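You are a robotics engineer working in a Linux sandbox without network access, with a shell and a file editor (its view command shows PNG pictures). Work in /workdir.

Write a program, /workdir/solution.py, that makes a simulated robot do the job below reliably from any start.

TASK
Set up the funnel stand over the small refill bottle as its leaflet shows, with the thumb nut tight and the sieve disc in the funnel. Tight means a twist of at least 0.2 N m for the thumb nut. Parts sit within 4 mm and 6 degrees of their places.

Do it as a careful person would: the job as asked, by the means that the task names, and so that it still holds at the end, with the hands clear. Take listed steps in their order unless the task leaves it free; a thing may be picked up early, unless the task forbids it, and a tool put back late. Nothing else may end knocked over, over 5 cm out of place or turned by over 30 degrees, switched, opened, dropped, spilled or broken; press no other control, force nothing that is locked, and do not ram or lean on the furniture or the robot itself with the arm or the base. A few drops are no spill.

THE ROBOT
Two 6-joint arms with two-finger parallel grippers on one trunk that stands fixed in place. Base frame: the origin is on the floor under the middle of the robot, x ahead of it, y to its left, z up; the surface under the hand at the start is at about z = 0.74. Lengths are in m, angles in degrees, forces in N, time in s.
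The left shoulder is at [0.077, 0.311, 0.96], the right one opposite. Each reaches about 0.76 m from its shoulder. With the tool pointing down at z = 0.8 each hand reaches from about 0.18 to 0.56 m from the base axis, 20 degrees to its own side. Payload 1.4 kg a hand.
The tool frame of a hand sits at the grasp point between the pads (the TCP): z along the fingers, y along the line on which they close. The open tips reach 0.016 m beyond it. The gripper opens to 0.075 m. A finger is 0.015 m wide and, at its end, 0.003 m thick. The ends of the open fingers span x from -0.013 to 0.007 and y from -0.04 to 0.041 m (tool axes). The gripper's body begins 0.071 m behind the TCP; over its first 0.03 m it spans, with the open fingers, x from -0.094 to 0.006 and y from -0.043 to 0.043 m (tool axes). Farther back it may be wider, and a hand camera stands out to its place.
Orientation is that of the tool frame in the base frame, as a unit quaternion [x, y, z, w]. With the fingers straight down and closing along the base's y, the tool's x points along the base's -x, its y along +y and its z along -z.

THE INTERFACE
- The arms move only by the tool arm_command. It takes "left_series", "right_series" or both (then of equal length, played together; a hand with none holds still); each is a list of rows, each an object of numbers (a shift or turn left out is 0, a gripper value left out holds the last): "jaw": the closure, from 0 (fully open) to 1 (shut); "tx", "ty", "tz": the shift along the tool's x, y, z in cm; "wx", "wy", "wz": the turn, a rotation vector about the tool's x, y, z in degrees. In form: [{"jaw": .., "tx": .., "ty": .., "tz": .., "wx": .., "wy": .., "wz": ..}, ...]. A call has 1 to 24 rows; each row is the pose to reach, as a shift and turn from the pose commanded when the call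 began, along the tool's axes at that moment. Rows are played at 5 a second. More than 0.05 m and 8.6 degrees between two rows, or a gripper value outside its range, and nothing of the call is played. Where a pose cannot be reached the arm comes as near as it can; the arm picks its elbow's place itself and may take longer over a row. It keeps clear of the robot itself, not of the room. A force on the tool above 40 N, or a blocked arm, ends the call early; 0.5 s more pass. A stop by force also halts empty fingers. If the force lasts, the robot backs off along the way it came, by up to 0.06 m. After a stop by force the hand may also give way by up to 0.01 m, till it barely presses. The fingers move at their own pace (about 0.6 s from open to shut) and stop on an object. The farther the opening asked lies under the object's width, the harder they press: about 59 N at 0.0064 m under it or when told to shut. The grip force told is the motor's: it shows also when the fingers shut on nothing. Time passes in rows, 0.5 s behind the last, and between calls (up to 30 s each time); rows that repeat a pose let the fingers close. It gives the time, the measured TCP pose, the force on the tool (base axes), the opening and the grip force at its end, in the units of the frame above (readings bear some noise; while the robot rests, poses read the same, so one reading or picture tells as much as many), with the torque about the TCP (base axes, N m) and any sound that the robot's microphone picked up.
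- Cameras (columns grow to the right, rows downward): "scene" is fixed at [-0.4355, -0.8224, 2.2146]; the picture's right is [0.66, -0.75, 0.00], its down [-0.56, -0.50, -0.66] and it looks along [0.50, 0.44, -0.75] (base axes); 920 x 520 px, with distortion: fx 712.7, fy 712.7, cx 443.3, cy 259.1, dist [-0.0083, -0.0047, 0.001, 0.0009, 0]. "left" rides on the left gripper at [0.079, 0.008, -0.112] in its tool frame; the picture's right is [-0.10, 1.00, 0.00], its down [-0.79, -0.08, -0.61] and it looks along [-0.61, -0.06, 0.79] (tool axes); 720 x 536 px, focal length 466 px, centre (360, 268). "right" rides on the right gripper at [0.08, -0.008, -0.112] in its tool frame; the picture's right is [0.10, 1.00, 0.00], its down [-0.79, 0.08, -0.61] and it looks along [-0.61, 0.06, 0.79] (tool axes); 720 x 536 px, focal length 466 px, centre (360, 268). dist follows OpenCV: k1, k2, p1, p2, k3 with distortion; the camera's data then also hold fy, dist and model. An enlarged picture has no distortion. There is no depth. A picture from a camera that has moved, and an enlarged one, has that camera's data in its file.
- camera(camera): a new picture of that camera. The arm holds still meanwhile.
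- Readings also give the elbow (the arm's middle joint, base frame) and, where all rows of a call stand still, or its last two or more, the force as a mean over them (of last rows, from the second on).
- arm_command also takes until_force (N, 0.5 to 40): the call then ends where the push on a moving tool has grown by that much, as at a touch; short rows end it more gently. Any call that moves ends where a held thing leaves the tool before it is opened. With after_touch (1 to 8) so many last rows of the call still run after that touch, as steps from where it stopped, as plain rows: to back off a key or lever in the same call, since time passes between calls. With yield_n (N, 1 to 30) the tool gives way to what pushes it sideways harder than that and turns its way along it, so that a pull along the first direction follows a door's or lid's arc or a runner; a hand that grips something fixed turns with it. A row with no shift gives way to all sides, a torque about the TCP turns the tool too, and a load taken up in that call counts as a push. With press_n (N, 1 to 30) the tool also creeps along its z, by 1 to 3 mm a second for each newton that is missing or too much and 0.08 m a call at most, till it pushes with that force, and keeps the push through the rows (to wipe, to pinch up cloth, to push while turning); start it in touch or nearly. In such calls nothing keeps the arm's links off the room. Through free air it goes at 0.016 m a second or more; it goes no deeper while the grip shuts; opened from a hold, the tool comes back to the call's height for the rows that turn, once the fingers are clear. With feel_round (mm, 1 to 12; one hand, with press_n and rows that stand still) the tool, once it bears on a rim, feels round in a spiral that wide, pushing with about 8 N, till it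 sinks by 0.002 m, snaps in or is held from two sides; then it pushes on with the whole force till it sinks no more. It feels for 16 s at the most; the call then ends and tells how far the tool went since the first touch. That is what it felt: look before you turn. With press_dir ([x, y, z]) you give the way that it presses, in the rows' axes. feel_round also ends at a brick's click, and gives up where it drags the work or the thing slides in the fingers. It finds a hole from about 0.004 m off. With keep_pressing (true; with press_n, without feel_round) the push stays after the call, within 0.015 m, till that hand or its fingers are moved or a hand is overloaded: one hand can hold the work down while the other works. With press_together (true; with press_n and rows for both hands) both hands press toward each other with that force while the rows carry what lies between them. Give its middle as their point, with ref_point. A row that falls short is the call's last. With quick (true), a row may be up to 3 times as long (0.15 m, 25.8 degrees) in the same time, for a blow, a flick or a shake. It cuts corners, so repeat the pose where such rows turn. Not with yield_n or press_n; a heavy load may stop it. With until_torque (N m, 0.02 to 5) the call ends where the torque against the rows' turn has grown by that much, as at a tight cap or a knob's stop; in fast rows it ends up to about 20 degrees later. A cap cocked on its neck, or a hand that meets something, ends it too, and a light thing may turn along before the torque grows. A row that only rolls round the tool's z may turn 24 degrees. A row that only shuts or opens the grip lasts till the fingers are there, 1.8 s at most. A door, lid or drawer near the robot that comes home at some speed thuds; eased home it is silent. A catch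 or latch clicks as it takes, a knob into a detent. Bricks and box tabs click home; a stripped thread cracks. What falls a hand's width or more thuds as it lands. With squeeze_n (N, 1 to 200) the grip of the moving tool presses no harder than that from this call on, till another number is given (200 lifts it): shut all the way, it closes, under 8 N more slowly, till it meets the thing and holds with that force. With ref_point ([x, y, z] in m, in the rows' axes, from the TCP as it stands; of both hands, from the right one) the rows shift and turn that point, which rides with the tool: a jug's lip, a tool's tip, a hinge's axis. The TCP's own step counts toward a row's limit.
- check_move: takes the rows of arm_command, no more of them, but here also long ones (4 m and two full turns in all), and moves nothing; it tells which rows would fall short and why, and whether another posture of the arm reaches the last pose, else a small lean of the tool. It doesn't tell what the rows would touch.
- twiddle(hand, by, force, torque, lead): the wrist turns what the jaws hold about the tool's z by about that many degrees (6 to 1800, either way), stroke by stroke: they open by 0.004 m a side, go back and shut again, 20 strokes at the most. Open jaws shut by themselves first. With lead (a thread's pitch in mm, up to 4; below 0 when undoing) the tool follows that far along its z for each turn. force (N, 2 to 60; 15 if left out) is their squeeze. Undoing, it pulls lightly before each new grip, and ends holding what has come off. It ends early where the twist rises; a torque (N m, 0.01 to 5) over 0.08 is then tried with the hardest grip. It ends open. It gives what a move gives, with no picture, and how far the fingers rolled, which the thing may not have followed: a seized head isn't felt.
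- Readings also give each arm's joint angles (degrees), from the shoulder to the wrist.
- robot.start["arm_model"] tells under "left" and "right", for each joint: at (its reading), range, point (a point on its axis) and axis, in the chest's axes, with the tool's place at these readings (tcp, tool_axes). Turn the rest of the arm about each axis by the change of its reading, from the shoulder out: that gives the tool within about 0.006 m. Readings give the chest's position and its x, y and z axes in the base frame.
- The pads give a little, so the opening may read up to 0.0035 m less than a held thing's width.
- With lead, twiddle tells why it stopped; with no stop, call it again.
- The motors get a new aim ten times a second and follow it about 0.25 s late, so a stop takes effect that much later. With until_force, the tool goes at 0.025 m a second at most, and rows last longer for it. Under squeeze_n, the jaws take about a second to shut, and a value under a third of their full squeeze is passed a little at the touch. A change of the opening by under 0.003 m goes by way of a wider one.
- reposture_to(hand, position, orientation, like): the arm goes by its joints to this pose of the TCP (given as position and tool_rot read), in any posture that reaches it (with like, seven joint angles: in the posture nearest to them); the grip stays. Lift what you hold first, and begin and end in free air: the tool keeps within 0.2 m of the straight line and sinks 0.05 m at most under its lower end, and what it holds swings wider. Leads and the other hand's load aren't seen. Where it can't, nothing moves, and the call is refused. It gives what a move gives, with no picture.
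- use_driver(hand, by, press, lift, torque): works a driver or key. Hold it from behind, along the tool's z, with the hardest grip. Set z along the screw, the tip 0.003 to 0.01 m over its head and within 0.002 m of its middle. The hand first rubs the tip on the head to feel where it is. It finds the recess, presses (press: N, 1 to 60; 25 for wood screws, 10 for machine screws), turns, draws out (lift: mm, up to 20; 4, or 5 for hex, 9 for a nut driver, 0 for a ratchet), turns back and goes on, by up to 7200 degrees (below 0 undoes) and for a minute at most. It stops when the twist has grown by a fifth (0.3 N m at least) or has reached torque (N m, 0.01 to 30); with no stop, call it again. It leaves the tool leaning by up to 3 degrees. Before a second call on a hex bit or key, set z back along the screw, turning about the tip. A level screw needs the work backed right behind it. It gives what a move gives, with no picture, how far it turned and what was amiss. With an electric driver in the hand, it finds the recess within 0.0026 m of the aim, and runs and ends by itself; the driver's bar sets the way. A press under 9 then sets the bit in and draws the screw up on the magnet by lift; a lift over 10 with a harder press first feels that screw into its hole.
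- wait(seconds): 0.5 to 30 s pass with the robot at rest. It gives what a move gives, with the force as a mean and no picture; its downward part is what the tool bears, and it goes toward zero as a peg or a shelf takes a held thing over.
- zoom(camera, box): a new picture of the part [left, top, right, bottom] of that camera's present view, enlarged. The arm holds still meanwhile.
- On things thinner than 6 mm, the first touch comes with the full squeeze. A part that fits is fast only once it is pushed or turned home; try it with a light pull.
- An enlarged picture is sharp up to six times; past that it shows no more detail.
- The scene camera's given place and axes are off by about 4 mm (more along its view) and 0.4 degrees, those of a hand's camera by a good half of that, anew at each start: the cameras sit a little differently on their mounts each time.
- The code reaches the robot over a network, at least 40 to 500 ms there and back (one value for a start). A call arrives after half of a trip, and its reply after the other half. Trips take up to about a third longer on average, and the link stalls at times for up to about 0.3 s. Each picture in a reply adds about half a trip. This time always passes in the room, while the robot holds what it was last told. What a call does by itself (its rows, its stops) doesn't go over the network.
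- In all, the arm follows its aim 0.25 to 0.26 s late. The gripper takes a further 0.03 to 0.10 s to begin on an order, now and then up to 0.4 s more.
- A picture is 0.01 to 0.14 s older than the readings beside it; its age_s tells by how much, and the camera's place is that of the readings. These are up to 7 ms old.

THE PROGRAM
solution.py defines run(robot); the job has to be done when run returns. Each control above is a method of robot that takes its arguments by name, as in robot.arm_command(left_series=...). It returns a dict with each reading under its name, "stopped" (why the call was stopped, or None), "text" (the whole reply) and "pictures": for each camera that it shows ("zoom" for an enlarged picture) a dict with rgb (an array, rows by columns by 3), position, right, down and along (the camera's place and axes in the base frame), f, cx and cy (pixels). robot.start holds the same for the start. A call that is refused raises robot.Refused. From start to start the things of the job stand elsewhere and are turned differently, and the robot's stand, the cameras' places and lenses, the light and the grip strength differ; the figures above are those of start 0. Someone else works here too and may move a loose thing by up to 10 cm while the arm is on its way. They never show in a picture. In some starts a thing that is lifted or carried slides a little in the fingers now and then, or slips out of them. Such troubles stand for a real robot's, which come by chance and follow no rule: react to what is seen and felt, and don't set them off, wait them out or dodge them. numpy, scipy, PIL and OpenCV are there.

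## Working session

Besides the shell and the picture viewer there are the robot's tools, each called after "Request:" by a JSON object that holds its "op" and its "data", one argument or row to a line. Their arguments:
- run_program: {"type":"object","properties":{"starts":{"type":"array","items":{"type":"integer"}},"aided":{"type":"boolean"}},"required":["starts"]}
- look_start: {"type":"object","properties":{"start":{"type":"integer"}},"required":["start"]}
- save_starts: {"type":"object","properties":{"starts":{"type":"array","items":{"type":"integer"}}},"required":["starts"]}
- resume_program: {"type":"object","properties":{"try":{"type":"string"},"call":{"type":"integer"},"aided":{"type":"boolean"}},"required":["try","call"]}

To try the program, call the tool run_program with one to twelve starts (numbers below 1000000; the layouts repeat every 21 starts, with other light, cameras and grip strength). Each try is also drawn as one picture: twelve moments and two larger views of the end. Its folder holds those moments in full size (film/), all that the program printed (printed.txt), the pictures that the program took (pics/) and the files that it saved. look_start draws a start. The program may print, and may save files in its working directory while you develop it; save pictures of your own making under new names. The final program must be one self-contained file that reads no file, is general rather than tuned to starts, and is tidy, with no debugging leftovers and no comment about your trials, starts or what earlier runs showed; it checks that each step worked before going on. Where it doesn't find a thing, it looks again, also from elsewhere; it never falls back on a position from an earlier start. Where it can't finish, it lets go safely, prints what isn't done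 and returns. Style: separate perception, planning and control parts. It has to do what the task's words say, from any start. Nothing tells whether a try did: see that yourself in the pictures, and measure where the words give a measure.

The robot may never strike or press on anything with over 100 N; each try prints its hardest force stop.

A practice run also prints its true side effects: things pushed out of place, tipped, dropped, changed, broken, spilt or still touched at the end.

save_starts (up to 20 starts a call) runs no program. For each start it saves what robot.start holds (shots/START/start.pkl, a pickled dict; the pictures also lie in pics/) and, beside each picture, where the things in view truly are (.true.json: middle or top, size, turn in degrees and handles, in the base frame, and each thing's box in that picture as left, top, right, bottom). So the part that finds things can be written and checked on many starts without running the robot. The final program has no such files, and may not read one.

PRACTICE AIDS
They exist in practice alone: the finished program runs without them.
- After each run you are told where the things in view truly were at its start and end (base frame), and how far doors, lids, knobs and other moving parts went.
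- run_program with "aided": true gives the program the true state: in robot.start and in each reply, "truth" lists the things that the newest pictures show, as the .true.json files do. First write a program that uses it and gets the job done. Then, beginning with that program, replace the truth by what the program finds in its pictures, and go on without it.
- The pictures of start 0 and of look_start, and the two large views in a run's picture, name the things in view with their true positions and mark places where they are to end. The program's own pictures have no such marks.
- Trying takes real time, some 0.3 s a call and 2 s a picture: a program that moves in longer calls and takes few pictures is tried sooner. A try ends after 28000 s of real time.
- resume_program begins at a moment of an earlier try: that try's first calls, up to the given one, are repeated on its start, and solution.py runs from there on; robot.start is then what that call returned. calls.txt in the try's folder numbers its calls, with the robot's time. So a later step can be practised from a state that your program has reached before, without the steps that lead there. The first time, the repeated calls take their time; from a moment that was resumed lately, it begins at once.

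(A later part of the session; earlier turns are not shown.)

```bash
cd /workdir && cat dev/src/30_vision.py dev/src/32_finding.py dev/src/35_rig.py
```

```text
# ======================================================================================
# Perception: pictures, and fitting shapes to their edges
# ======================================================================================

def camera_frame(picture):
    axes = np.c_[picture["right"], picture["down"], picture["along"]]
    return pose(picture["position"], Rotation.from_matrix(axes).as_matrix())


class View:
    """A picture with the best guess of where it was taken, and of what is in the way in it."""

    def __init__(self, camera, picture):
        self.camera = camera
        self.told = self.frame = camera_frame(picture)
        self.focal = np.array([picture["f"], picture.get("fy", picture["f"])])
        self.centre = np.array([picture["cx"], picture["cy"]]) - 0.5
        self.rgb = np.asarray(picture["rgb"], np.uint8)
        if picture.get("dist") is not None:
            lens = np.r_[np.c_[np.diag(self.focal), self.centre], [Z]]
            self.rgb = cv2.undistort(self.rgb, lens, np.array(picture["dist"], float))
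        self.soft = cv2.GaussianBlur(self.rgb.astype(np.float32) + 12, (0, 0), 0.8)
        self.size = np.array(self.rgb.shape[1::-1])
        self.hands, self.screens, self.table_colour = [], [], None

    @property
    def eye(self):
        return self.frame[:3, 3]

    def pixels(self, points):
        local = (np.asarray(points) - self.eye) @ self.frame[:3, :3]
        return local[..., :2] / np.maximum(local[..., 2:], 1e-4) * self.focal + self.centre

    def scale(self, point):
        """Pixels per metre at a point."""
        return self.focal[0] / max(0.03, (point - self.eye) @ self.frame[:3, 2])

    def at_height(self, pixels, height):
        flat = (np.asarray(pixels, float) - self.centre) / self.focal
        rays = np.concatenate([flat, np.ones_like(flat[..., :1])], -1) @ self.frame[:3, :3].T
        return self.eye + rays * ((height - self.eye[2]) / np.minimum(rays[..., 2:], -1e-6))

    def shows(self, points, screens=()):
        pixels = self.pixels(points)
        shown = ((pixels > 3) & (pixels < self.size - 4)).all(1)
        for shape, frame in [*self.screens, *screens]:
            back = inv(frame)
            shown[shown] = ~shape.hides(carry(back, self.eye), carry(back, points[shown]))
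        return shown


class Outline:
    """Where a shape's edges are expected in a view."""

    def __init__(self, shape, frame, view, screens, spacing=7):
        step = max(spacing / view.scale(carry(frame, shape.middle)), 1.0 * MM)
        points, along, weights = shape.contour(carry(inv(frame), view.eye), step)
        points, along = carry(frame, points), along @ frame[:3, :3].T
        shown = view.shows(points, screens)
        self.view, self.points, self.weights = view, points[shown], weights[shown]
        self.share = self.weights.sum() / max(weights.sum(), 1e-9)
        self.pixels = view.pixels(self.points)
        self.tangents = unit(view.pixels(self.points + along[shown] * 1e-4) - self.pixels)
        self.normals = self.tangents @ [[0, 1], [-1, 0]]
        local = (self.points - view.eye) @ view.frame[:3, :3]
        across = self.normals * view.focal / local[:, 2:]
        push = np.c_[across, -dot(across, local[:, :2]) / local[:, 2]] @ view.frame[:3, :3].T
        self.slopes = np.c_[push, np.cross(self.points - frame[:3, 3], push)]

    def edges_near(self, reach):
        """For each point and whole offset across the outline: place and strength of the next edge."""
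        steps = np.arange(-reach - 2, reach + 3)[:, None]
        strip = sum(sample(self.view.soft, (self.pixels + side * self.tangents)[:, None] + steps * self.normals[:, None])
                    for side in (-2, 0, 2))
        slope = (strip[:, 2:] - strip[:, :-2]) / 2
        steep, plain = norm(slope, axis=2), contrast(slope / strip[:, 1:-1])[:, 1:-1]
        before, here, after = steep[:, :-2], steep[:, 1:-1], steep[:, 2:]
        peak = (here >= before) & (here > after) & (plain > 0.006)
        peak &= here > 0.3 * cv2.dilate(here, np.ones((1, 7), np.uint8))
        offsets = np.arange(-reach, reach + 1)
        place = offsets + np.clip(0.5 * (before - after) / np.minimum(before - 2 * here + after, -1e-9), -0.5, 0.5)
        strength = peak * plain ** 2 / (plain ** 2 + 0.018 ** 2)
        best = (strength[:, None] / (1 + (offsets[:, None] - offsets) ** 2 / 6)).argmax(2)
        return np.take_along_axis(place, best, 1), np.take_along_axis(strength, best, 1)

    def best_shift(self, reach):
        """The shift in pixels that lays the outline on most edges, and how well it lies there."""
        coarse = max(1, reach // 12)
        low = np.maximum(self.pixels.min(0) - reach - 4 * coarse, 0).astype(int)
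        high = (self.pixels.max(0) + reach + 4 * coarse).astype(int)
        patch = cv2.GaussianBlur(np.log(self.view.soft[low[1]:high[1], low[0]:high[0]]), (0, 0), 0.5 * coarse)
        patch = patch[::coarse, ::coarse]
        steps = np.arange(-(reach // coarse), reach // coarse + 1)
        shifts = np.stack(np.meshgrid(steps, steps), -1).reshape(-1, 2)
        places = (self.pixels - low)[:, None] / coarse + shifts
        dx, dy = (sample(cv2.Sobel(patch, cv2.CV_32F, i, 1 - i, scale=1 / 8), places) for i in (1, 0))
        nx, ny = self.normals.T.astype(np.float32)[:, :, None, None]
        across, along = contrast(dx * nx + dy * ny), contrast(dx * ny - dy * nx)
        support = self.weights @ (np.maximum(across - 1.5 * along, 0) / (across + 0.04)) / self.weights.sum()
        return shifts[support.argmax()] * coarse, support.max()


def sample(image, places):
    return cv2.remap(image, places.astype(np.float32), None, cv2.INTER_LINEAR, borderMode=cv2.BORDER_REPLICATE)


def contrast(slope):
    """The size of a relative change of colour; hue counts more than brightness."""
    grey = slope.mean(-1, keepdims=True)
    return np.sqrt(grey[..., 0] ** 2 + 3 * ((slope - grey) ** 2).sum(-1))


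@dataclass
class Fit:
    frame: np.ndarray
    information: np.ndarray
    score: float = 0.0      # share of the outline in sight that lies on edges
    share: float = 0.0      # share of the outline that is in sight
    length: float = 0.0     # how many points of it are in sight

    @property
    def evidence(self):
        """How much the fit speaks for its pose; below 0, it speaks against it."""
        return self.length * (self.score - 0.45)


def slide(shape, frame, view, prior, screens, distance):
    """Shift a pose so that its outline falls on the best edges within a distance."""
    outline = Outline(shape, frame, view, screens, 10)
    if len(outline.weights) < 8:
        return frame, 0.0
    shift, support = outline.best_shift(int(distance * view.scale(carry(frame, shape.middle))) + 2)
    weighted = outline.slopes.T * outline.weights / outline.weights.sum() * 10
    return nudged(frame, np.linalg.solve(weighted @ outline.slopes + prior, weighted @ outline.normals @ shift)), support


def refine(shape, frame, guess, views, prior, screens, span, tries):
    """One round of fitting, from many starts within span of frame at once."""
    outlines = [outline for outline in (Outline(shape, frame, view, screens) for view in views) if len(outline.weights)]
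    if not outlines:
        return Fit(frame, np.zeros((6, 6)))
    reach = int(np.clip(max(span * o.view.scale(o.points.mean(0)) for o in outlines), 3, 30)) + 2
    place, strength = map(np.concatenate, zip(*(o.edges_near(reach) for o in outlines)))
    slopes, weights = np.vstack([o.slopes for o in outlines]), np.concatenate([o.weights for o in outlines])
    pull, rows = gap(guess, frame), np.arange(len(weights))
    spread = np.linalg.cholesky(inv(slopes.T @ slopes / len(rows) / (0.3 * reach) ** 2 + prior))
    changes = np.random.default_rng(0).normal(size=(tries, 6)) @ spread.T
    changes[0] = 0
    products = (slopes[:, :, None] * slopes[:, None]).reshape(-1, 36)
    for tolerance in (4, 3, 2.5, 2, 1.5, 1.2, 1.2):
        moved = changes @ slopes.T
        column = np.clip(np.round(moved).astype(int) + reach, 0, 2 * reach)
        found, firm = place[rows, column], weights * strength[rows, column]
        trust = firm / (1 + ((found - moved) / tolerance) ** 2) ** 2 / 4
        information = (trust @ products).reshape(-1, 6, 6)
        changes = np.linalg.solve(information + prior, ((trust * found) @ slopes + prior @ pull)[..., None])[..., 0]
    scores = dot(firm, np.exp(-0.5 * (found - changes @ slopes.T) ** 2)) / weights.sum()
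    best = (scores - 0.004 * dot((changes - pull) @ prior, changes - pull)).argmax()
    return Fit(nudged(frame, changes[best]), information[best], scores[best], max(o.share for o in outlines), weights.sum())


def fit(shape, guess, views, prior, screens=(), search=0.0, spans=(0.008, 0.004)):
    """The pose near guess at which a shape's edges lie best on those of the views."""
    frame = slide(shape, guess, views[0], prior, screens, search)[0] if search else guess
    for span in spans:
        frame = refine(shape, frame, guess, views, prior, screens, span, 100).frame
    return refine(shape, frame, guess, views, prior, screens, 0.001, 1)


def trust(part, view, found):
    """What a fit tells, allowing for flaws of the shape; distance along the line of sight is least sure."""
    sight = carry(found.frame, part.shape.middle) - view.eye
    across = unit(np.cross(view.frame[:3, 1], sight))
    axes = np.c_[across, np.cross(unit(sight), across), unit(sight)]
    flaw = 0.25 * MM / part.girth
    information = loosened(found.information, belief([0.2, 0.2, flaw * norm(sight) / MM], flaw / DEG, axes))
    if not part.order:
        axis = np.r_[0, 0, 0, found.frame[:3, 2]]
        information = loosened(information, 1e12 * (np.eye(6) - np.outer(axis, axis)) + np.eye(6))
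    return information


def astray(view, frame):
    """How well a view's own place is known, as it matters to a thing at this pose."""
    return belief(8 * norm(frame[:3, 3] - view.eye) * (2 if view.camera == "scene" else 1), 0.5)


def discord(part, guess, prior, sightings):
    """How badly a guess agrees with sightings, which are pairs of pose and information."""
    misses = [(gap(part.nearest(frame, guess), guess), information) for frame, information in sightings]
    return sum(miss @ loosened(information, prior) @ miss for miss, information in misses) / max(1, len(misses))


def fused(part, guess, prior, sightings):
    """The pose that agrees best with a guess and sightings, and its information. A guess that is far off counts less."""
    total = prior / (1 + (discord(part, guess, prior, sightings) / 20) ** 2) + sum(weight for _, weight in sightings)
    pull = sum((weight @ gap(part.nearest(frame, guess), guess) for frame, weight in sightings), np.zeros(6))
    return nudged(guess, np.linalg.solve(total, pull)), total


def agreeing(part, guess, prior, sightings):
    """The sightings without those that contradict the rest; a fit may have caught on the wrong edges."""
    def cost(chosen):
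        frame = fused(part, guess, prior, chosen)[0]
        misses = [(gap(part.nearest(seen, frame), frame), weight) for seen, weight in [*chosen, (guess, prior)]]
        return sum(miss @ weight @ miss for miss, weight in misses) + 25 * (len(sightings) - len(chosen))

    return min((chosen for count in range(len(sightings) + 1) for chosen in itertools.combinations(sightings, count)), key=cost)


# ======================================================================================
# Perception: finding things on the table by colour and form
# ======================================================================================

def table_grid(step, far=0.74):
    x, y = np.meshgrid(np.arange(0.17, far, step), np.arange(-0.68, 0.5, step))
    return np.dstack([x, y, np.full(x.shape, TABLE)])


WORK_AREA = table_grid(0.04).reshape(-1, 3)
ON_TABLE = belief([10, 10, 3], [1, 1, 8])


def table_colour(view, screens):
    """The logarithm of the table's colour; None if the view shows too little of it."""
    points = table_grid(0.012, 0.64).reshape(-1, 3)
    points = points[view.shows(points, screens)]
    if len(points) < 60:
        return None
    colours = np.log(sample(view.soft, view.pixels(points)[None])[0])
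    return np.median(colours[colours.sum(1) >= np.median(colours.sum(1))], 0)


def colour_map(view, colour, points, screens):
    """Which points of a grid show a colour. The table is the reference, so the light does not matter."""
    if view.table_colour is None:
        return np.zeros(points.shape[:2], np.float32)
    red, green, blue = np.moveaxis(np.log(sample(view.soft, view.pixels(points))) - view.table_colour, -1, 0)
    mask = cv2.inRange(np.dstack([red - green, blue - green, (red + green + blue) / 3]), *zip(*colour)) > 0
    mask[mask] = view.shows(points[mask], screens)
    return mask.astype(np.float32)


def shadow(shape, frame, eye, centre, step, half):
    """The part of a level grid around centre that a shape covers, as seen from eye."""
    rays = shape.facing(carry(inv(frame), eye))[0] @ frame[:3, :3].T
    corners = (eye - centre + rays * (centre[2] - eye[2]) / rays[..., 2:])[..., :2] / step + half
    image = np.zeros((2 * half + 1, 2 * half + 1), np.uint8)
    for quad in (corners * 16).astype(np.int32):
        cv2.fillConvexPoly(image, quad, 1, shift=4)
    return image.astype(np.float32)


def suspects(part, view, screens):
    """Resting poses at which a view has the part's colour in the part's form, each with its likeness."""
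    patch = part.patch or part.shape
    step = patch.radius / 16
    rise = carry(part.lying(part.rests[0], np.pi)[0], patch.middle)[2] - TABLE
    grid = table_grid(step, 0.9 if part is LEAFLET else 0.76) + rise * Z
    mask = colour_map(view, part.colour, grid, screens)
    blobs = cv2.GaussianBlur(mask, (0, 0), 7) - cv2.GaussianBlur(mask, (0, 0), 14)
    peaks = np.argwhere((blobs == cv2.dilate(blobs, np.ones((21, 21)))) & (blobs > 0.04))
    mask, found = np.pad(mask, 38), []
    for row, column in sorted(peaks, key=lambda peak: -blobs[tuple(peak)])[:5]:
        window, centre = mask[row:row + 77, column:column + 77], grid[row, column]
        for rest in part.rests:
            frames = shifted(part.lying(rest, 10 * DEG), centre * [1, 1, 0])
            matches = np.array([cv2.matchTemplate(window, shadow(patch, frame, view.eye, centre, step, 24),
                                                  cv2.TM_CCOEFF_NORMED) for frame in frames])
            for _ in range(min(2, len(frames))):
                i, y, x = np.unravel_index(matches.argmax(), matches.shape)
                found.append((matches[i, y, x], shifted(frames[i], np.array([x - 14, y - 14, 0]) * step)))
                matches[np.arange(i - 6, i + 7) % len(frames)] = -1
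    return [(likeness, frame) for likeness, frame in found if likeness > 0.4]


def has_colour(part, frame, view, screens):
    """Whether a view shows the part's colour where the part would be."""
    patch, eye = part.patch or part.shape, carry(inv(frame), view.eye)
    faces, normals = patch.facing(eye)
    if not len(faces):
        return True
    points, areas = carry(frame, eye + faces.mean(1)), -dot(normals, unit(faces.mean(1)))
    areas = areas * view.shows(points, screens)
    return colour_map(view, part.colour, points[None], screens)[0] @ areas >= 0.25 * areas.sum()


def usualness(part, frame):
    """1 for a pose that is tilted as the part's first way of resting is, and less for others."""
    return 1 if abs(angle_between(frame[:3, 2], Z) - abs(part.rests[0][0]) * DEG) < 20 * DEG else 0.85


def nearest_rest(part, frame):
    """The pose on the table that is most like this one."""
    tilt = angle_between(frame[:3, 2], Z)
    rest, height = min(part.rests, key=lambda rest: abs(abs(rest[0]) * DEG - tilt))
    righting = turn(unit(np.cross(Z, frame[:3, 2])) * (abs(rest) * DEG - tilt))
    return pose([*frame[:2, 3], TABLE + height * MM], righting @ frame[:3, :3])


def is_free(part, frame, others):
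    """Whether none of the other things is there."""
    middle = carry(frame, part.shape.middle)
    return all(Obstacle(thing.bulk, place).distance(middle) > 0 for thing, place in others.items())


def locate(part, views, others, guesses=(), prior=ON_TABLE):
    """Where a part is, on the table or at one of the guesses, going by all these views; None if they do not show it."""
    screens = [(thing.shape, frame) for thing, frame in others.items()]
    ranked = [(likeness * usualness(part, frame), frame, view) for view in views
              for likeness, frame in suspects(part, view, screens) if is_free(part, frame, others)]
    fits = [fit(part.shape, frame, [view], prior, screens, 0.008)
            for _, frame, view in sorted(ranked, key=lambda suspect: -suspect[0])[:5 + len(views)]]
    frames = []
    for found in sorted(fits, key=lambda found: -found.evidence):
        if found.score > 0.5 and not any(part.near(found.frame, frame, 12, 10) for frame in frames):
            frames.append(found.frame)
    best, most = None, 0
    for frame in [*frames[:3], *guesses]:
        fits = {view: fit(part.shape, frame, [view], prior, screens, 0.015, (0.005,)) for view in views
                if Outline(part.shape, frame, view, screens, 20).share > 0.25}
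        for view, found in fits.items():
            found.score *= 1 if has_colour(part, found.frame, view, screens) else 0.5
        evidence, length, share = np.reshape([(f.evidence, f.length, f.share) for f in fits.values()], (-1, 3)).sum(0)
        if evidence > 0.11 * length and share > 0.4 and evidence * usualness(part, frame) > most:
            most = evidence * usualness(part, frame)
            best = fused(part, frame, prior / 4, [(found.frame, loosened(trust(part, view, found), astray(view, frame)))
                                                  for view, found in fits.items() if found.score > 0.55])[0]
    return best


# ======================================================================================
# Perception: where the hands and cameras truly are
# ======================================================================================

def read_tool(reply, side):
    return pose(reply[side + "_position"], Rotation.from_quat(reply[side + "_tool_rot"]).as_matrix())


class Rig:
    """The errors of the readings, estimated from views of the stand's base from many sides.

    Each camera has 24 numbers: joint zeros, joint give under weight, the pose of the arm's foot
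    and that of the camera on its mount. The scene camera uses only the last six.
    """

    def __init__(self, start):
        views = {name: View(name, picture) for name, picture in start["pictures"].items()}
        self.mounts = {side: inv(read_tool(start, side)) @ views[side].told for side in SIDES}
        self.errors = {name: np.zeros(24) for name in views}
        spread = np.r_[np.array([0.7, 0.7, 0.7, 3.5, 3.5, 4.0, 0.01, 0.05, 0.12, 0.6, 1.0, 2.0]) * DEG,
                       np.array([10, 10, 6]) * MM, np.array([0.4, 0.7, 0.3]) * DEG, [2.5 * MM] * 3, [0.25 * DEG] * 3]
        self.priors = {name: np.diag(spread ** -2) for name in views}
        self.priors["scene"][18:, 18:] = belief([4, 4, 8], 0.4)
        self.guesses = {name: np.zeros(24) for name in views}
        self.base, self.sightings = None, []
        for side in SIDES:
            self.use_fingers(side, views[side], read_tool(start, side), start[side + "_grip_width"])

    def foot(self, side):
        return nudged(pose(shoulder(side)), self.errors[side][12:18]) @ pose(-shoulder(side))

    def joint_errors(self, side, joints):
        return self.errors[side][:6] + self.errors[side][6:12] * weight_torques(*chain(side, joints))

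    def true_tool(self, side, reading):
        joints = joints_for(side, reading)
        bent = chain(side, joints + self.joint_errors(side, joints))[2]
        return self.foot(side) @ bent @ inv(chain(side, joints)[2]) @ reading

    def joints(self, side, tool):
        """The joint readings at which the tool truly has this pose."""
        joints = joints_for(side, inv(self.foot(side)) @ tool)
        return joints - self.joint_errors(side, joints - self.errors[side][:6])

    def links(self, side, joints):
        """The true joint points, axes and tool pose at these readings."""
        points, axes, tool = chain(side, joints + self.joint_errors(side, joints))
        foot = self.foot(side)
        return carry(foot, points), axes @ foot[:3, :3].T, foot @ tool

    def lens(self, side):
        """The hand camera's pose in the tool's frame."""
        return self.mounts[side] @ nudged(pose(), self.errors[side][18:])

    def true_camera(self, name, told):
        if name == "scene":
            return told @ nudged(pose(), self.errors[name][18:])
        return self.true_tool(name, told @ inv(self.mounts[name])) @ self.lens(name)

    def slopes(self, name, told, point):
        """How a point that a camera sees moves with each of that camera's errors."""
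        camera = self.true_camera(name, told)
        slopes = np.zeros((6, 24))
        slopes[:3, 18:21] = camera[:3, :3]
        hinges = [(slice(21, 24), camera[:3, 3], camera[:3, :3].T)]
        if name != "scene":
            points, axes, tool = self.links(name, joints_for(name, told @ inv(self.mounts[name])))
            hinges += [(slice(0, 6), points, axes), (slice(15, 18), shoulder(name), np.eye(3))]
            slopes[:3, 12:15] = np.eye(3)
        for columns, centres, directions in hinges:
            slopes[:, columns] = np.c_[np.cross(directions, point - centres), directions].T
        if name != "scene":
            slopes[:, 6:12] = slopes[:, :6] * weight_torques(points, axes, tool)
        return slopes

    def use_fingers(self, side, view, tool, width):
        """Fix a camera's place on its hand from the fingers in its picture."""
        fingers = fit(finger_edges(width), tool, [view], belief(3, 0.3), search=0.006)
        lens = inv(fingers.frame) @ view.frame
        slopes = np.eye(6)
        slopes[:3, 3:] = np.cross(np.eye(3), -lens[:3, 3]).T
        slopes = both(fingers.frame[:3, :3]) @ slopes @ both(lens[:3, :3])
        seen = slopes.T @ loosened(fingers.information, belief(0.2, 0.1)) @ slopes
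        self.priors[side][18:, 18:] += seen
        change = gap(inv(self.mounts[side]) @ lens, pose())
        self.errors[side][18:] = self.guesses[side][18:] = np.linalg.solve(self.priors[side][18:, 18:], seen @ change)

    def use_base(self, view, found):
        """Add a fit of the base, and adjust the errors and the base's pose to all of them."""
        information = loosened(trust(BASE, view, found), belief(0.6, 0.15))
        to_camera = both(view.frame[:3, :3].T)
        self.sightings.append((view.camera, view.told, inv(view.frame) @ found.frame, to_camera @ information @ to_camera.T))
        if self.base is None:
            self.base = nearest_rest(BASE, found.frame)
        for robust in (False, True, True, True):
            self.adjust(robust)

    def adjust(self, robust):
        """One round of least squares; if robust, sightings that disagree count less."""
        columns = {name: np.arange(24) + 24 * i for i, name in enumerate(self.errors)}
        matrix, pull, on_table = np.eye(75), np.zeros(75), np.eye(6)[:, [0, 1, 5]]
        for name, prior in self.priors.items():
            matrix[np.ix_(columns[name], columns[name])] += prior
            pull[columns[name]] = prior @ (self.guesses[name] - self.errors[name])
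        for name, told, relative, information in self.sightings:
            camera = self.true_camera(name, told)
            miss = gap(self.base, camera @ relative)
            weight = both(camera[:3, :3]) @ information @ both(camera[:3, :3]).T
            weight = weight / (1 + robust * miss @ weight @ miss / 20)
            slopes = np.c_[self.slopes(name, told, (camera @ relative)[:3, 3]), -on_table]
            used = np.r_[columns[name], 72:75]
            matrix[np.ix_(used, used)] += slopes.T @ weight @ slopes
            pull[used] += slopes.T @ weight @ miss
        step = np.linalg.solve(matrix, pull)
        self.errors = {name: errors + step[columns[name]] for name, errors in self.errors.items()}
        self.base = nudged(self.base, on_table @ step[72:])
```

```bash
cd /workdir && cat dev/src/40_workplace.py dev/src/50_planning.py dev/src/52_looks.py
```

```text
# ======================================================================================
# Perception: what stands where
# ======================================================================================

ROUGHLY = belief(30, 6)
ANYHOW = belief(12, 10)


class Workplace:
    """What is known about the things, and the looks that keep it up to date. It moves nothing."""

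    def __init__(self, robot, rig, arms):
        self.robot, self.rig, self.arms = robot, rig, arms
        self.cameras = {name: View(name, picture) for name, picture in robot.start["pictures"].items()}
        self.loose, self.mounted, self.table_colours = {}, [], {}

    @property
    def things(self):
        """The pose of each thing that is known to be on the table or on the stand."""
        base = {} if self.rig.base is None else {BASE: self.rig.base}
        return {**base, **self.loose, **{part: self.berth(STAND_SEATS[part]).frame for part in self.mounted}}

    @property
    def missing(self):
        known = [*self.things, *(arm.load.part for arm in self.arms.values() if arm.load)]
        return [part for part in THINGS if part not in known]

    def berth(self, seat):
        root = self.loose[HOLDER] if seat.receiver is HOLDER else self.rig.base
        return Berth(root @ pose([seat.x * MM, 0, seat.z * MM]), seat)

    def berths(self, part, seats=(STAND_SEATS, HOLDER_SEATS)):
        """The part's seats, as far as what is to receive it is there."""
        ready = [BASE, *self.mounted] + [HOLDER] * (HOLDER in self.loose)
        return [self.berth(places[part]) for places in seats if part in places and places[part].receiver in ready]

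    def current(self, berths):
        """These berths as things stand now, for the base or the holder may have been moved."""
        return [self.berth(berth.seat) if berth.seat.receiver else berth for berth in berths
                if berth.seat.receiver in (None, *self.things)]

    def unmount(self, part, frame=None):
        """Count a part as loose again, by default just where it is."""
        self.loose[part] = self.things[part] if frame is None else frame
        self.mounted.remove(part)

    def whereabouts(self, part):
        """The berth that a loose part is in."""
        frame = self.loose[part]
        for berth in self.berths(part):
            offset = frame[:3, 3] - berth.frame[:3, 3]
            if norm(offset[:2]) < 0.02 and offset[2] > -0.01:
                return Berth(frame, replace(berth.seat, entry=max(0, berth.seat.entry - offset[2] / MM), stroke=0))
        return Berth(frame)

    def others(self, *but):
        return {part: frame for part, frame in self.things.items() if part not in but}

    def screens(self, *but):
        return [(part.shape, frame) for part, frame in self.others(*but).items()]

    def corrected(self, view):
        """Give a view the best known poses of its camera and of the hands."""
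        view.frame = self.rig.true_camera(view.camera, view.told)
        view.screens = []
        for side, reading, width in view.hands:
            joints = self.rig.links(side, joints_for(side, reading))[0]
            view.screens += [(hand_shape(width), self.rig.true_tool(side, reading))]
            view.screens += [limb_shape(joints[i], joints[i + 1]) for i in (1, 2, 3)]
        return view

    def picture(self, camera, picture):
        view = View(camera, picture)
        view.hands = [(arm.side, arm.reading, arm.width) for arm in self.arms.values()]
        colour = table_colour(self.corrected(view), self.screens())
        view.table_colour = self.table_colours[camera] = self.table_colours.get(camera) if colour is None else colour
        return view

    def view(self, camera):
        return self.picture(camera, self.robot.camera(camera=camera)["pictures"][camera])

    def zoom(self, camera, point, size):
        """An enlarged view of about size metres around a point; None if that is out of the picture."""
        whole = self.cameras[camera]
        whole.frame = (self.arms[camera].tool @ self.rig.lens(camera) if camera in SIDES
                       else self.rig.true_camera(camera, whole.told))
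        middle = whole.pixels(point)
        if (middle < 0).any() or (middle > whole.size).any():
            return None
        half = whole.size * np.clip(size * whole.scale(point) / whole.size[1], 1 / 6, 1) / 2
        middle = np.clip(middle, half, whole.size - half)
        box = np.r_[middle - half, middle + half].astype(int).tolist()
        return self.picture(camera, self.robot.zoom(camera=camera, box=box)["pictures"]["zoom"])

    def sight_base(self, view):
        """Correct the readings by a view of the base. Returns whether the view shows it well."""
        guesses = [] if self.rig.base is None else [self.rig.base]
        frame = locate(BASE, [self.corrected(view)], {}, guesses, ROUGHLY)
        if frame is None:
            return False
        found = fit(BASE.shape, frame, [view], belief(10, 2))
        if found.score < 0.57 or found.share < 0.6 or not all(BASE.near(frame, known, 90, 15) for known in guesses):
            return False
        self.rig.use_base(view, found)
        return True

    def find(self, part, views, prior=ON_TABLE):
        """Look for a thing in views. Returns whether they show it."""
        guesses = [berth.frame for berth in self.berths(part)] + ([self.loose[part]] if part in self.loose else [])
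        frame = locate(part, views, self.others(part), guesses, prior)
        if frame is not None:
            self.loose[part] = frame
        return frame is not None

    def find_receiver(self, part, views):
        """Look anew for the holder or the base, when a part that is to receive another is not where it was."""
        if part is HOLDER:
            if not self.find(HOLDER, views):
                del self.loose[HOLDER]
            return
        frame = locate(BASE, views, self.loose, [self.rig.base], ROUGHLY)
        if frame is not None and not BASE.near(frame, self.rig.base, 6, 2):
            self.rig.base = nearest_rest(BASE, frame)

    def audit(self, views):
        """Unmount the parts that the views show to be out of their places. Returns those that they show nowhere."""
        unseen = []
        for part in list(self.mounted):
            home, screens = self.things[part], self.screens(part)
            fits = [fit(part.shape, home, [view], belief(3, 2), screens, 0.008) for view in views]
            scores = [found.score for found in fits if found.share > 0.3]
            if scores and max(scores) < 0.48:
                frame = locate(part, views, self.others(part), [home], ANYHOW)
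                if frame is None:
                    unseen.append(part)
                elif not part.near(frame, home, 12, 12):
                    self.unmount(part, frame)
        return unseen

    def review(self, view, point, but):
        """Bring up to date what lies around a point, since anything may have been moved."""
        for part, frame in list(self.loose.items()):
            if part not in (LEAFLET, but) and norm(frame[:2, 3] - point[:2]) < 0.25:
                screens = self.screens(part)
                found = fit(part.shape, frame, [view], ON_TABLE, screens, 0.012)
                if found.score > 0.6 and found.share > 0.25 and has_colour(part, found.frame, view, screens):
                    continue
                if not self.find(part, [view]) and found.share > 0.7 and found.score < 0.4:
                    del self.loose[part]

    def measure(self, part, view):
        """Improve a loose part's pose by a close view. Returns whether the view shows it about there."""
        screens = self.screens(part)
        fits = [fit(part.shape, self.loose[part], [view], prior, screens, 0.01) for prior in (ON_TABLE, ANYHOW)]
        found = fits[int(fits[1].score > fits[0].score + 0.06)]
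        if found.share < 0.2 or found.score < (0.52 if has_colour(part, found.frame, view, screens) else 0.67):
            return False
        sightings = [(found.frame, trust(part, view, found))]
        supports = [(berth.frame, belief([3, 3, 2], [1.5, 1.5, 5])) for berth in self.berths(part)]
        supports += [(nearest_rest(part, found.frame), belief([20, 20, 2], [0.7, 0.7, 20])), (found.frame, ANYHOW)]
        support = next(pair for pair in supports if discord(part, *pair, sightings) < 30)
        self.loose[part] = fused(part, *support, sightings)[0]
        return True

    def examine(self, part, view):
        """Measure a loose part wherever a close view shows it; if it does not, the part is forgotten."""
        if part in self.loose and self.measure(part, view):
            return
        if part in HOLDER_SEATS:
            self.find(HOLDER, [view])
        if not (self.find(part, [view]) and self.measure(part, view)):
            self.loose.pop(part, None)

    def check_load(self, arm):
        """Measure with a hand's own camera how its part sits in the fingers, where it may have slid or swung."""
        view, part, axes = self.view(arm.side), arm.load.part, arm.tool[:3, :3]
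        pads = carry(arm.tool, arm.load.grip.depth * MM * Z)

        def best_of(guesses):
            best = None
            for guess in guesses:
                found = fit(part.shape, guess, [view], belief([5, 1, 5], [1.5, 5, 1.5], axes), self.screens(), 0.015)
                if best is None or found.evidence > best[1].evidence + 0.06 * found.length:
                    best = guess, found
            return best

        top = carry(arm.held, part.shape.faces.reshape(-1, 3))[:, 2].max()
        guess, found = best_of(shifted(arm.held, -slide * Z) for slide in np.arange(0, max(top - pads[2], MM), 0.012))
        if found.score < 0.68:
            guess, found = best_of(pivoted(guess, pads, axes[:, 1] * swing * DEG) for swing in (0, 10, -10, 20, -20, 32, -32))
        if found.score > 0.52:
            frame = fused(part, guess, belief([3, 0.7, 3], [1, 2.5, 1], axes), [(found.frame, trust(part, view, found))])[0]
            arm.load.frame = inv(arm.tool) @ frame
        return view

    def gauge(self, part, expected, receiver, views, prior=belief(4, 2)):
        """Where a part is in relation to the one that receives it, and the largest uncertainty of its place.

        Both are fitted in the same views, so that the cameras' errors cancel.
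        """
        home, sightings = self.things[receiver], []
        for view in filter(None, views):
            reach = 0.016 if view.camera == "scene" else 0.008
            anchor = fit(receiver.shape, home, [view], belief(4, 0.5),
                         self.screens(receiver, part) + [(part.shape, expected)], reach)
            drift = receiver.nearest(anchor.frame, home) @ inv(home)
            screens = [(shape, drift @ frame) for shape, frame in self.screens(part)]
            found = fit(part.shape, drift @ expected, [view], prior, screens, 0.008)
            if min(anchor.score, found.score) > 0.48 and min(anchor.share, found.share) > 0.1:
                anchored = seen_at(trust(receiver, view, anchor), home[:3, 3] - expected[:3, 3]) + belief(4, 0.5)
                sightings.append((inv(drift) @ found.frame, loosened(trust(part, view, found), anchored)))
        sightings = agreeing(part, expected, prior, sightings)
        frame, information = fused(part, expected, prior, sightings)
        return frame, np.sqrt(np.linalg.eigvalsh(inv(information)[:3, :3]).max()) if sightings else np.inf


# ======================================================================================
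# Planning: free space and routes
# ======================================================================================

def rod(start, end, radius_mm):
    return Obstacle([drum(radius_mm, -radius_mm, norm(end - start) / MM + radius_mm)], along(start, end))


SURROUNDINGS = [
    Obstacle([brick(2000, 2000, 0, TABLE / MM)]),
    Obstacle([brick(130, 440, 790, 860, 30), drum(90, 0, 790), drum(60, 860, 1600, -40)]),
    *(Obstacle([drum(75, 860, 1020)], pose(shoulder(side) * [1, 1, 0])) for side in SIDES),
    Obstacle([brick(2000, 500, 0, 2000)], pose([0, 1.08, 0])),
    Obstacle([brick(2000, 500, 0, 2000)], pose([0, -1.26, 0])),
]
# Where the tallest things may stand, for as long as they have not been found.
UNEXPLORED = [Obstacle([brick(1000, 1000, 0, 945, 1170), brick(500, 1000, 0, 1010, 1060)])]
RESTING_JOINTS = {side: np.array([25 * sign, -12, 98, 72, 0, 0]) * DEG for side, sign in SIDES.items()}


def hand_balls(width):
    """Balls that cover the hand: centre, radius, and the gap that is comfortable around each."""
    balls = []
    for z, back, thick in ((16, -6, 3), (8, -11, 3.5), (-2, -18, 5), (-16, -27, 7), (-33, -45, 15), (-48, -94, 30)):
        xs = np.linspace(back, 7, 2 + (7 - back) // 22)
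        for x, y, sign in itertools.product(xs, (0, thick) if thick > 4 else (thick,), (1, -1)):
            balls.append([x, sign * (width / MM / 2 + y), z, 0, 1 + (16 - z) / 10])
    balls += [[x, y, -75, 17, 10] for x in (-80, -56, -32, -8) for y in (-36, -12, 12, 36)]
    balls += [[-44, 0, z, 38, 15] for z in (-110, -145, -180)]
    balls += [[86, 0, -124, 21, 12], [50, 0, -125, 13, 12], [15, 0, -125, 13, 12]]
    return np.array(balls) * MM


def part_balls(part):
    """Points on the surface of a part, in the form of hand_balls."""
    points = []
    for x, bottom, top, half_x, half_y, corner in part.bulk:
        rim = np.array([[1, 1], [1, 0], [1, -1], [0, -1], [-1, -1], [-1, 0], [-1, 1], [0, 1]], float)
        rim = (unit(rim) if corner else rim) * [half_x, half_y] + [x, 0]
        points += [[*xy, z, 0, 3] for xy in rim for z in np.linspace(bottom, top, 2 + int(top - bottom) // 40)]
    return np.array(points) * MM


def effort(joints, others):
    """About how far the arm sweeps between postures, in metres."""
    return norm((joints - others) * [0.45, 0.45, 0.35, 0.2, 0.2, 0.12], axis=-1)


class Space:
    """The room that one arm has, with its fingers this far open and perhaps a part in them."""

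    def __init__(self, rig, side, obstacles, width=OPEN, load=None):
        self.rig, self.side, self.obstacles = rig, side, obstacles
        balls = hand_balls(width)
        if load:
            held = part_balls(load.part)
            balls = np.vstack([balls, np.c_[carry(load.frame, held[:, :3]), held[:, 3:]]])
        self.centres = balls[:, :3]
        self.radii = np.r_[balls[:, 3], 0.048, np.full(9, 0.045)]
        self.comfort = np.r_[balls[:, 4], np.full(10, 0.02)]

    def gaps(self, joints):
        """The distance of each ball of the arm from the nearest obstacle."""
        points, axes, tool = self.rig.links(self.side, joints)
        shares = np.linspace(0, 1, 7)[:, None]
        arm = [points[..., 4:5, :] + 0.07 * axes[..., 4:5, :], (points[..., 3:4, :] + points[..., 4:5, :]) / 2,
               points[..., 2:3, :] * shares + points[..., 3:4, :] * (1 - shares),
               0.75 * points[..., 2:3, :] + 0.25 * points[..., 1:2, :]]
        centres = np.concatenate([carry(tool, self.centres), *arm], -2)
        return np.min([obstacle.distance(centres) for obstacle in self.obstacles], 0) - self.radii

    def strain(self, tools):
        """How tight each pose is for joints and room: 0 is easy, infinite is not possible."""
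        joints = self.rig.joints(self.side, tools).reshape(-1, 6)
        margin, strain = joint_margin(joints), np.full(len(joints), np.inf)
        able = margin > 1.5 * DEG
        if able.any():
            room = (self.gaps(joints[able]) / self.comfort).min(-1)
            strain[able] = np.where(room > 0, 3 * np.maximum(1 - room, 0) ** 2, np.inf)
            strain[able] += 2 * np.maximum(1 - margin[able] / (18 * DEG), 0) ** 2
        return strain.reshape(tools.shape[:-2])

    def route(self, start, goal, wanted=0.025):
        """Tool poses that lead from start to goal, well clear of everything; None if there are none."""
        rng = np.random.default_rng(0)
        stops = [start, goal] + [shifted(end, height * Z - inward * unit((end[:3, 3] - shoulder(self.side)) * [1, 1, 0]))
                                 for end in (start, goal)
                                 for height, inward in ((0.04, 0), (0.09, 0.01), (0.16, 0.04), (0.07, 0.07), (0.25, 0.08))]
        for _ in range(24):
            between = nudged(start, gap(goal, start) * rng.uniform())
            between[:3, 3] = [*(between[:2, 3] + rng.normal([-0.05, 0], 0.08)), rng.uniform(0.9, 1.2)]
            stops.append(between)
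        stops = np.array(stops)
        joints = self.rig.joints(self.side, stops)
        if joint_margin(joints[1]) < 0:
            return None
        near_ends = self.gaps(joints[:2]) - 0.002

        def clear(postures):
            travel = norm(self.rig.links(self.side, postures)[2][:, None, :3, 3] - stops[:2, :3, 3], axis=-1)
            needed = np.minimum(wanted, (near_ends.min(-1) + 0.25 * travel).min(-1))
            return self.gaps(postures).min(-1) > needed

        usable = clear(joints) & (joint_margin(joints) > 3 * DEG)
        lengths = effort(joints[:, None], joints)
        between = [i for i in np.flatnonzero(usable) if i > 1]
        options = [(0, *via, 1) for count in range(3) for via in itertools.permutations(between, count)]
        options.sort(key=lambda way: lengths[way[:-1], way[1:]].sum() + 0.05 * len(way))
        legs = {}
        for way in options:
            for a, b in zip(way, way[1:]):
                if (a, b) not in legs:
                    postures = np.linspace(joints[a], joints[b], 2 + int(lengths[a, b] / 0.02))[1:]
                    legs[a, b] = postures if clear(postures).all() else None
                if legs[a, b] is None:
                    break
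            else:
                postures = np.vstack([np.vstack([legs[leg], legs[leg][-1]]) for leg in zip(way, way[1:])])
                return self.rig.links(self.side, postures)[2]
        return None


HAND_BULK = [brick(10, 42, -15, 16, -3), brick(30, 55, -45, -15, -22), brick(52, 70, -90, -45, -44),
             drum(34, -205, -90, -44), brick(60, 20, -142, -108, 42)]


def arm_obstacles(rig, side, tool):
    points, axes, _ = rig.links(side, rig.joints(side, tool))
    return [Obstacle(HAND_BULK, tool, 0.01), rod(points[1], points[2], 55), rod(points[2], points[3], 55),
            rod(points[3], points[4], 50), rod(points[4], points[4] + 0.06 * axes[4], 55)]


def obstacles_in(place, *but):
    return SURROUNDINGS + [Obstacle(part.bulk, frame) for part, frame in place.others(*but).items()]


# ======================================================================================
# Planning: places to look from
# ======================================================================================

LOOKING_TURNS = np.array([tool_turn(yaw * DEG, lean * DEG) @ turn(roll * DEG * X)
                          for yaw in range(-180, 180, 20) for lean in (-40, -20, 0, 20, 40, 60) for roll in (-25, 0, 25)])


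def vantages(space, targets, distances):
    """Reachable tool poses that have one of the targets in the clear part of the picture, and their strain."""
    lens = space.rig.lens(space.side)
    offsets = lens[:3, 3] + np.multiply.outer(distances, lens[:3, :3] @ unit(Z - 0.29 * Y))
    places = np.reshape(targets, (-1, 1, 1, 3)) - np.einsum("rij,dj->dri", LOOKING_TURNS, offsets)
    tools = pose(places, LOOKING_TURNS).reshape(-1, 4, 4)
    strain = space.strain(tools)
    return tools[strain < 2], strain[strain < 2]


def coverage(lenses, points):
    """How well each of many hand cameras would show each point: 0 to 1."""
    x, y, z = np.moveaxis(carry(inv(lenses), points), -1, 0)
    sight = lenses[:, None, :3, 3] - points
    distance = norm(sight, axis=-1)
    inside = (abs(x) < 0.68 * z) & (y > -0.5 * z) & (y < -0.06 * z)
    return inside * np.minimum(1, sight[..., 2] / distance / 0.7) * np.minimum(1, 0.5 / distance)


def in_sight(eyes, target, obstacles, spare=0.05):
    """Whether the lines from the eyes to the target are free, but for the last stretch."""
    lengths = norm(eyes - target, axis=-1)[:, None, None]
    points = target + unit(eyes - target)[:, None] * (spare + (lengths - spare) * np.linspace(0, 1, 24)[:, None])
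    return np.min([obstacle.distance(points) for obstacle in obstacles], 0).min(-1) > 0.008


def searching_looks(spaces, focus, count, rng):
    """Hands and tool poses that between them show the whole table, and first what is around the focus, if any."""
    sides, postures, tools, strains, shown = [], [], [], [], []
    for space in spaces:
        targets = [[x, y * SIDES[space.side], TABLE] for x in (0.3, 0.5) for y in (0, 0.2, 0.42)]
        poses, strain = vantages(space, targets + ([] if focus is None else [[*focus[:2], TABLE]]), [0.36, 0.46])
        sides += [space.side] * len(poses)
        postures.extend(space.rig.joints(space.side, poses))
        shown.extend(coverage(poses @ space.rig.lens(space.side), WORK_AREA))
        tools.extend(poses)
        strains.extend(strain)
    sides, postures, shown, costs = np.array(sides), np.array(postures), np.array(shown), 10 * np.array(strains)
    costs += rng.uniform(0, 10, len(costs))
    wanted = np.ones(len(WORK_AREA))
    if focus is not None:
        wanted = 0.3 + 4 * np.exp(-(norm(WORK_AREA[:, :2] - focus[:2], axis=1) / 0.2) ** 2)
    looks = []
    for _ in range(min(count, len(tools))):
        best = (shown @ wanted - costs).argmax()
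        looks.append((str(sides[best]), tools[best]))
        wanted = wanted * (1 - 0.95 * shown[best]) ** 2
        costs = costs + 100 * (sides == sides[best]) * (effort(postures, postures[best]) < 0.15)
    return looks


def circling_looks(space, point, count):
    """Tool poses that look down on a point with the joints in ways that are as unlike as can be."""
    tools, strain = vantages(space, [point], [0.28, 0.36, 0.44])
    tools = tools[(coverage(tools @ space.rig.lens(space.side), point[None])[:, 0] > 0.85) & (strain < 1)]
    postures, looks = space.rig.joints(space.side, tools), []
    novelty = 9 - effort(postures, RESTING_JOINTS[space.side])
    for _ in range(min(count, len(tools))):
        looks.append(tools[novelty.argmax()])
        novelty = np.minimum(novelty, norm((postures - postures[novelty.argmax()]) * [2, 1, 1, 1, 1, 0.6], axis=1))
    return looks


def watching_looks(space, tool, point, partner, blockers):
    """Tool poses, the best first, that see a point across the line of sight of the partner hand, and keep off it."""
    rig, side = space.rig, space.side
    room = Space(rig, side, space.obstacles + [Obstacle([drum(130, -60, 150)], pose(partner[:3, 3]))])
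    tools, strain = vantages(room, [point], [0.3, 0.38, 0.46, 0.54, 0.62])
    sights = (tools @ rig.lens(side))[:, :3, 3] - point
    across = np.sin(angle_between(sights, (partner @ rig.lens(other(side)))[:3, 3] - point))
    costs = strain + 4 * (1 - across) + 4 * (unit(sights)[:, 2] - 0.45) ** 2 + norm(sights, axis=1)
    costs += 0.5 * effort(rig.joints(side, tools), rig.joints(side, tool))
    free = in_sight(sights + point, point, blockers + [Obstacle(HAND_BULK, partner)])
    return tools[free][costs[free].argsort()]
```

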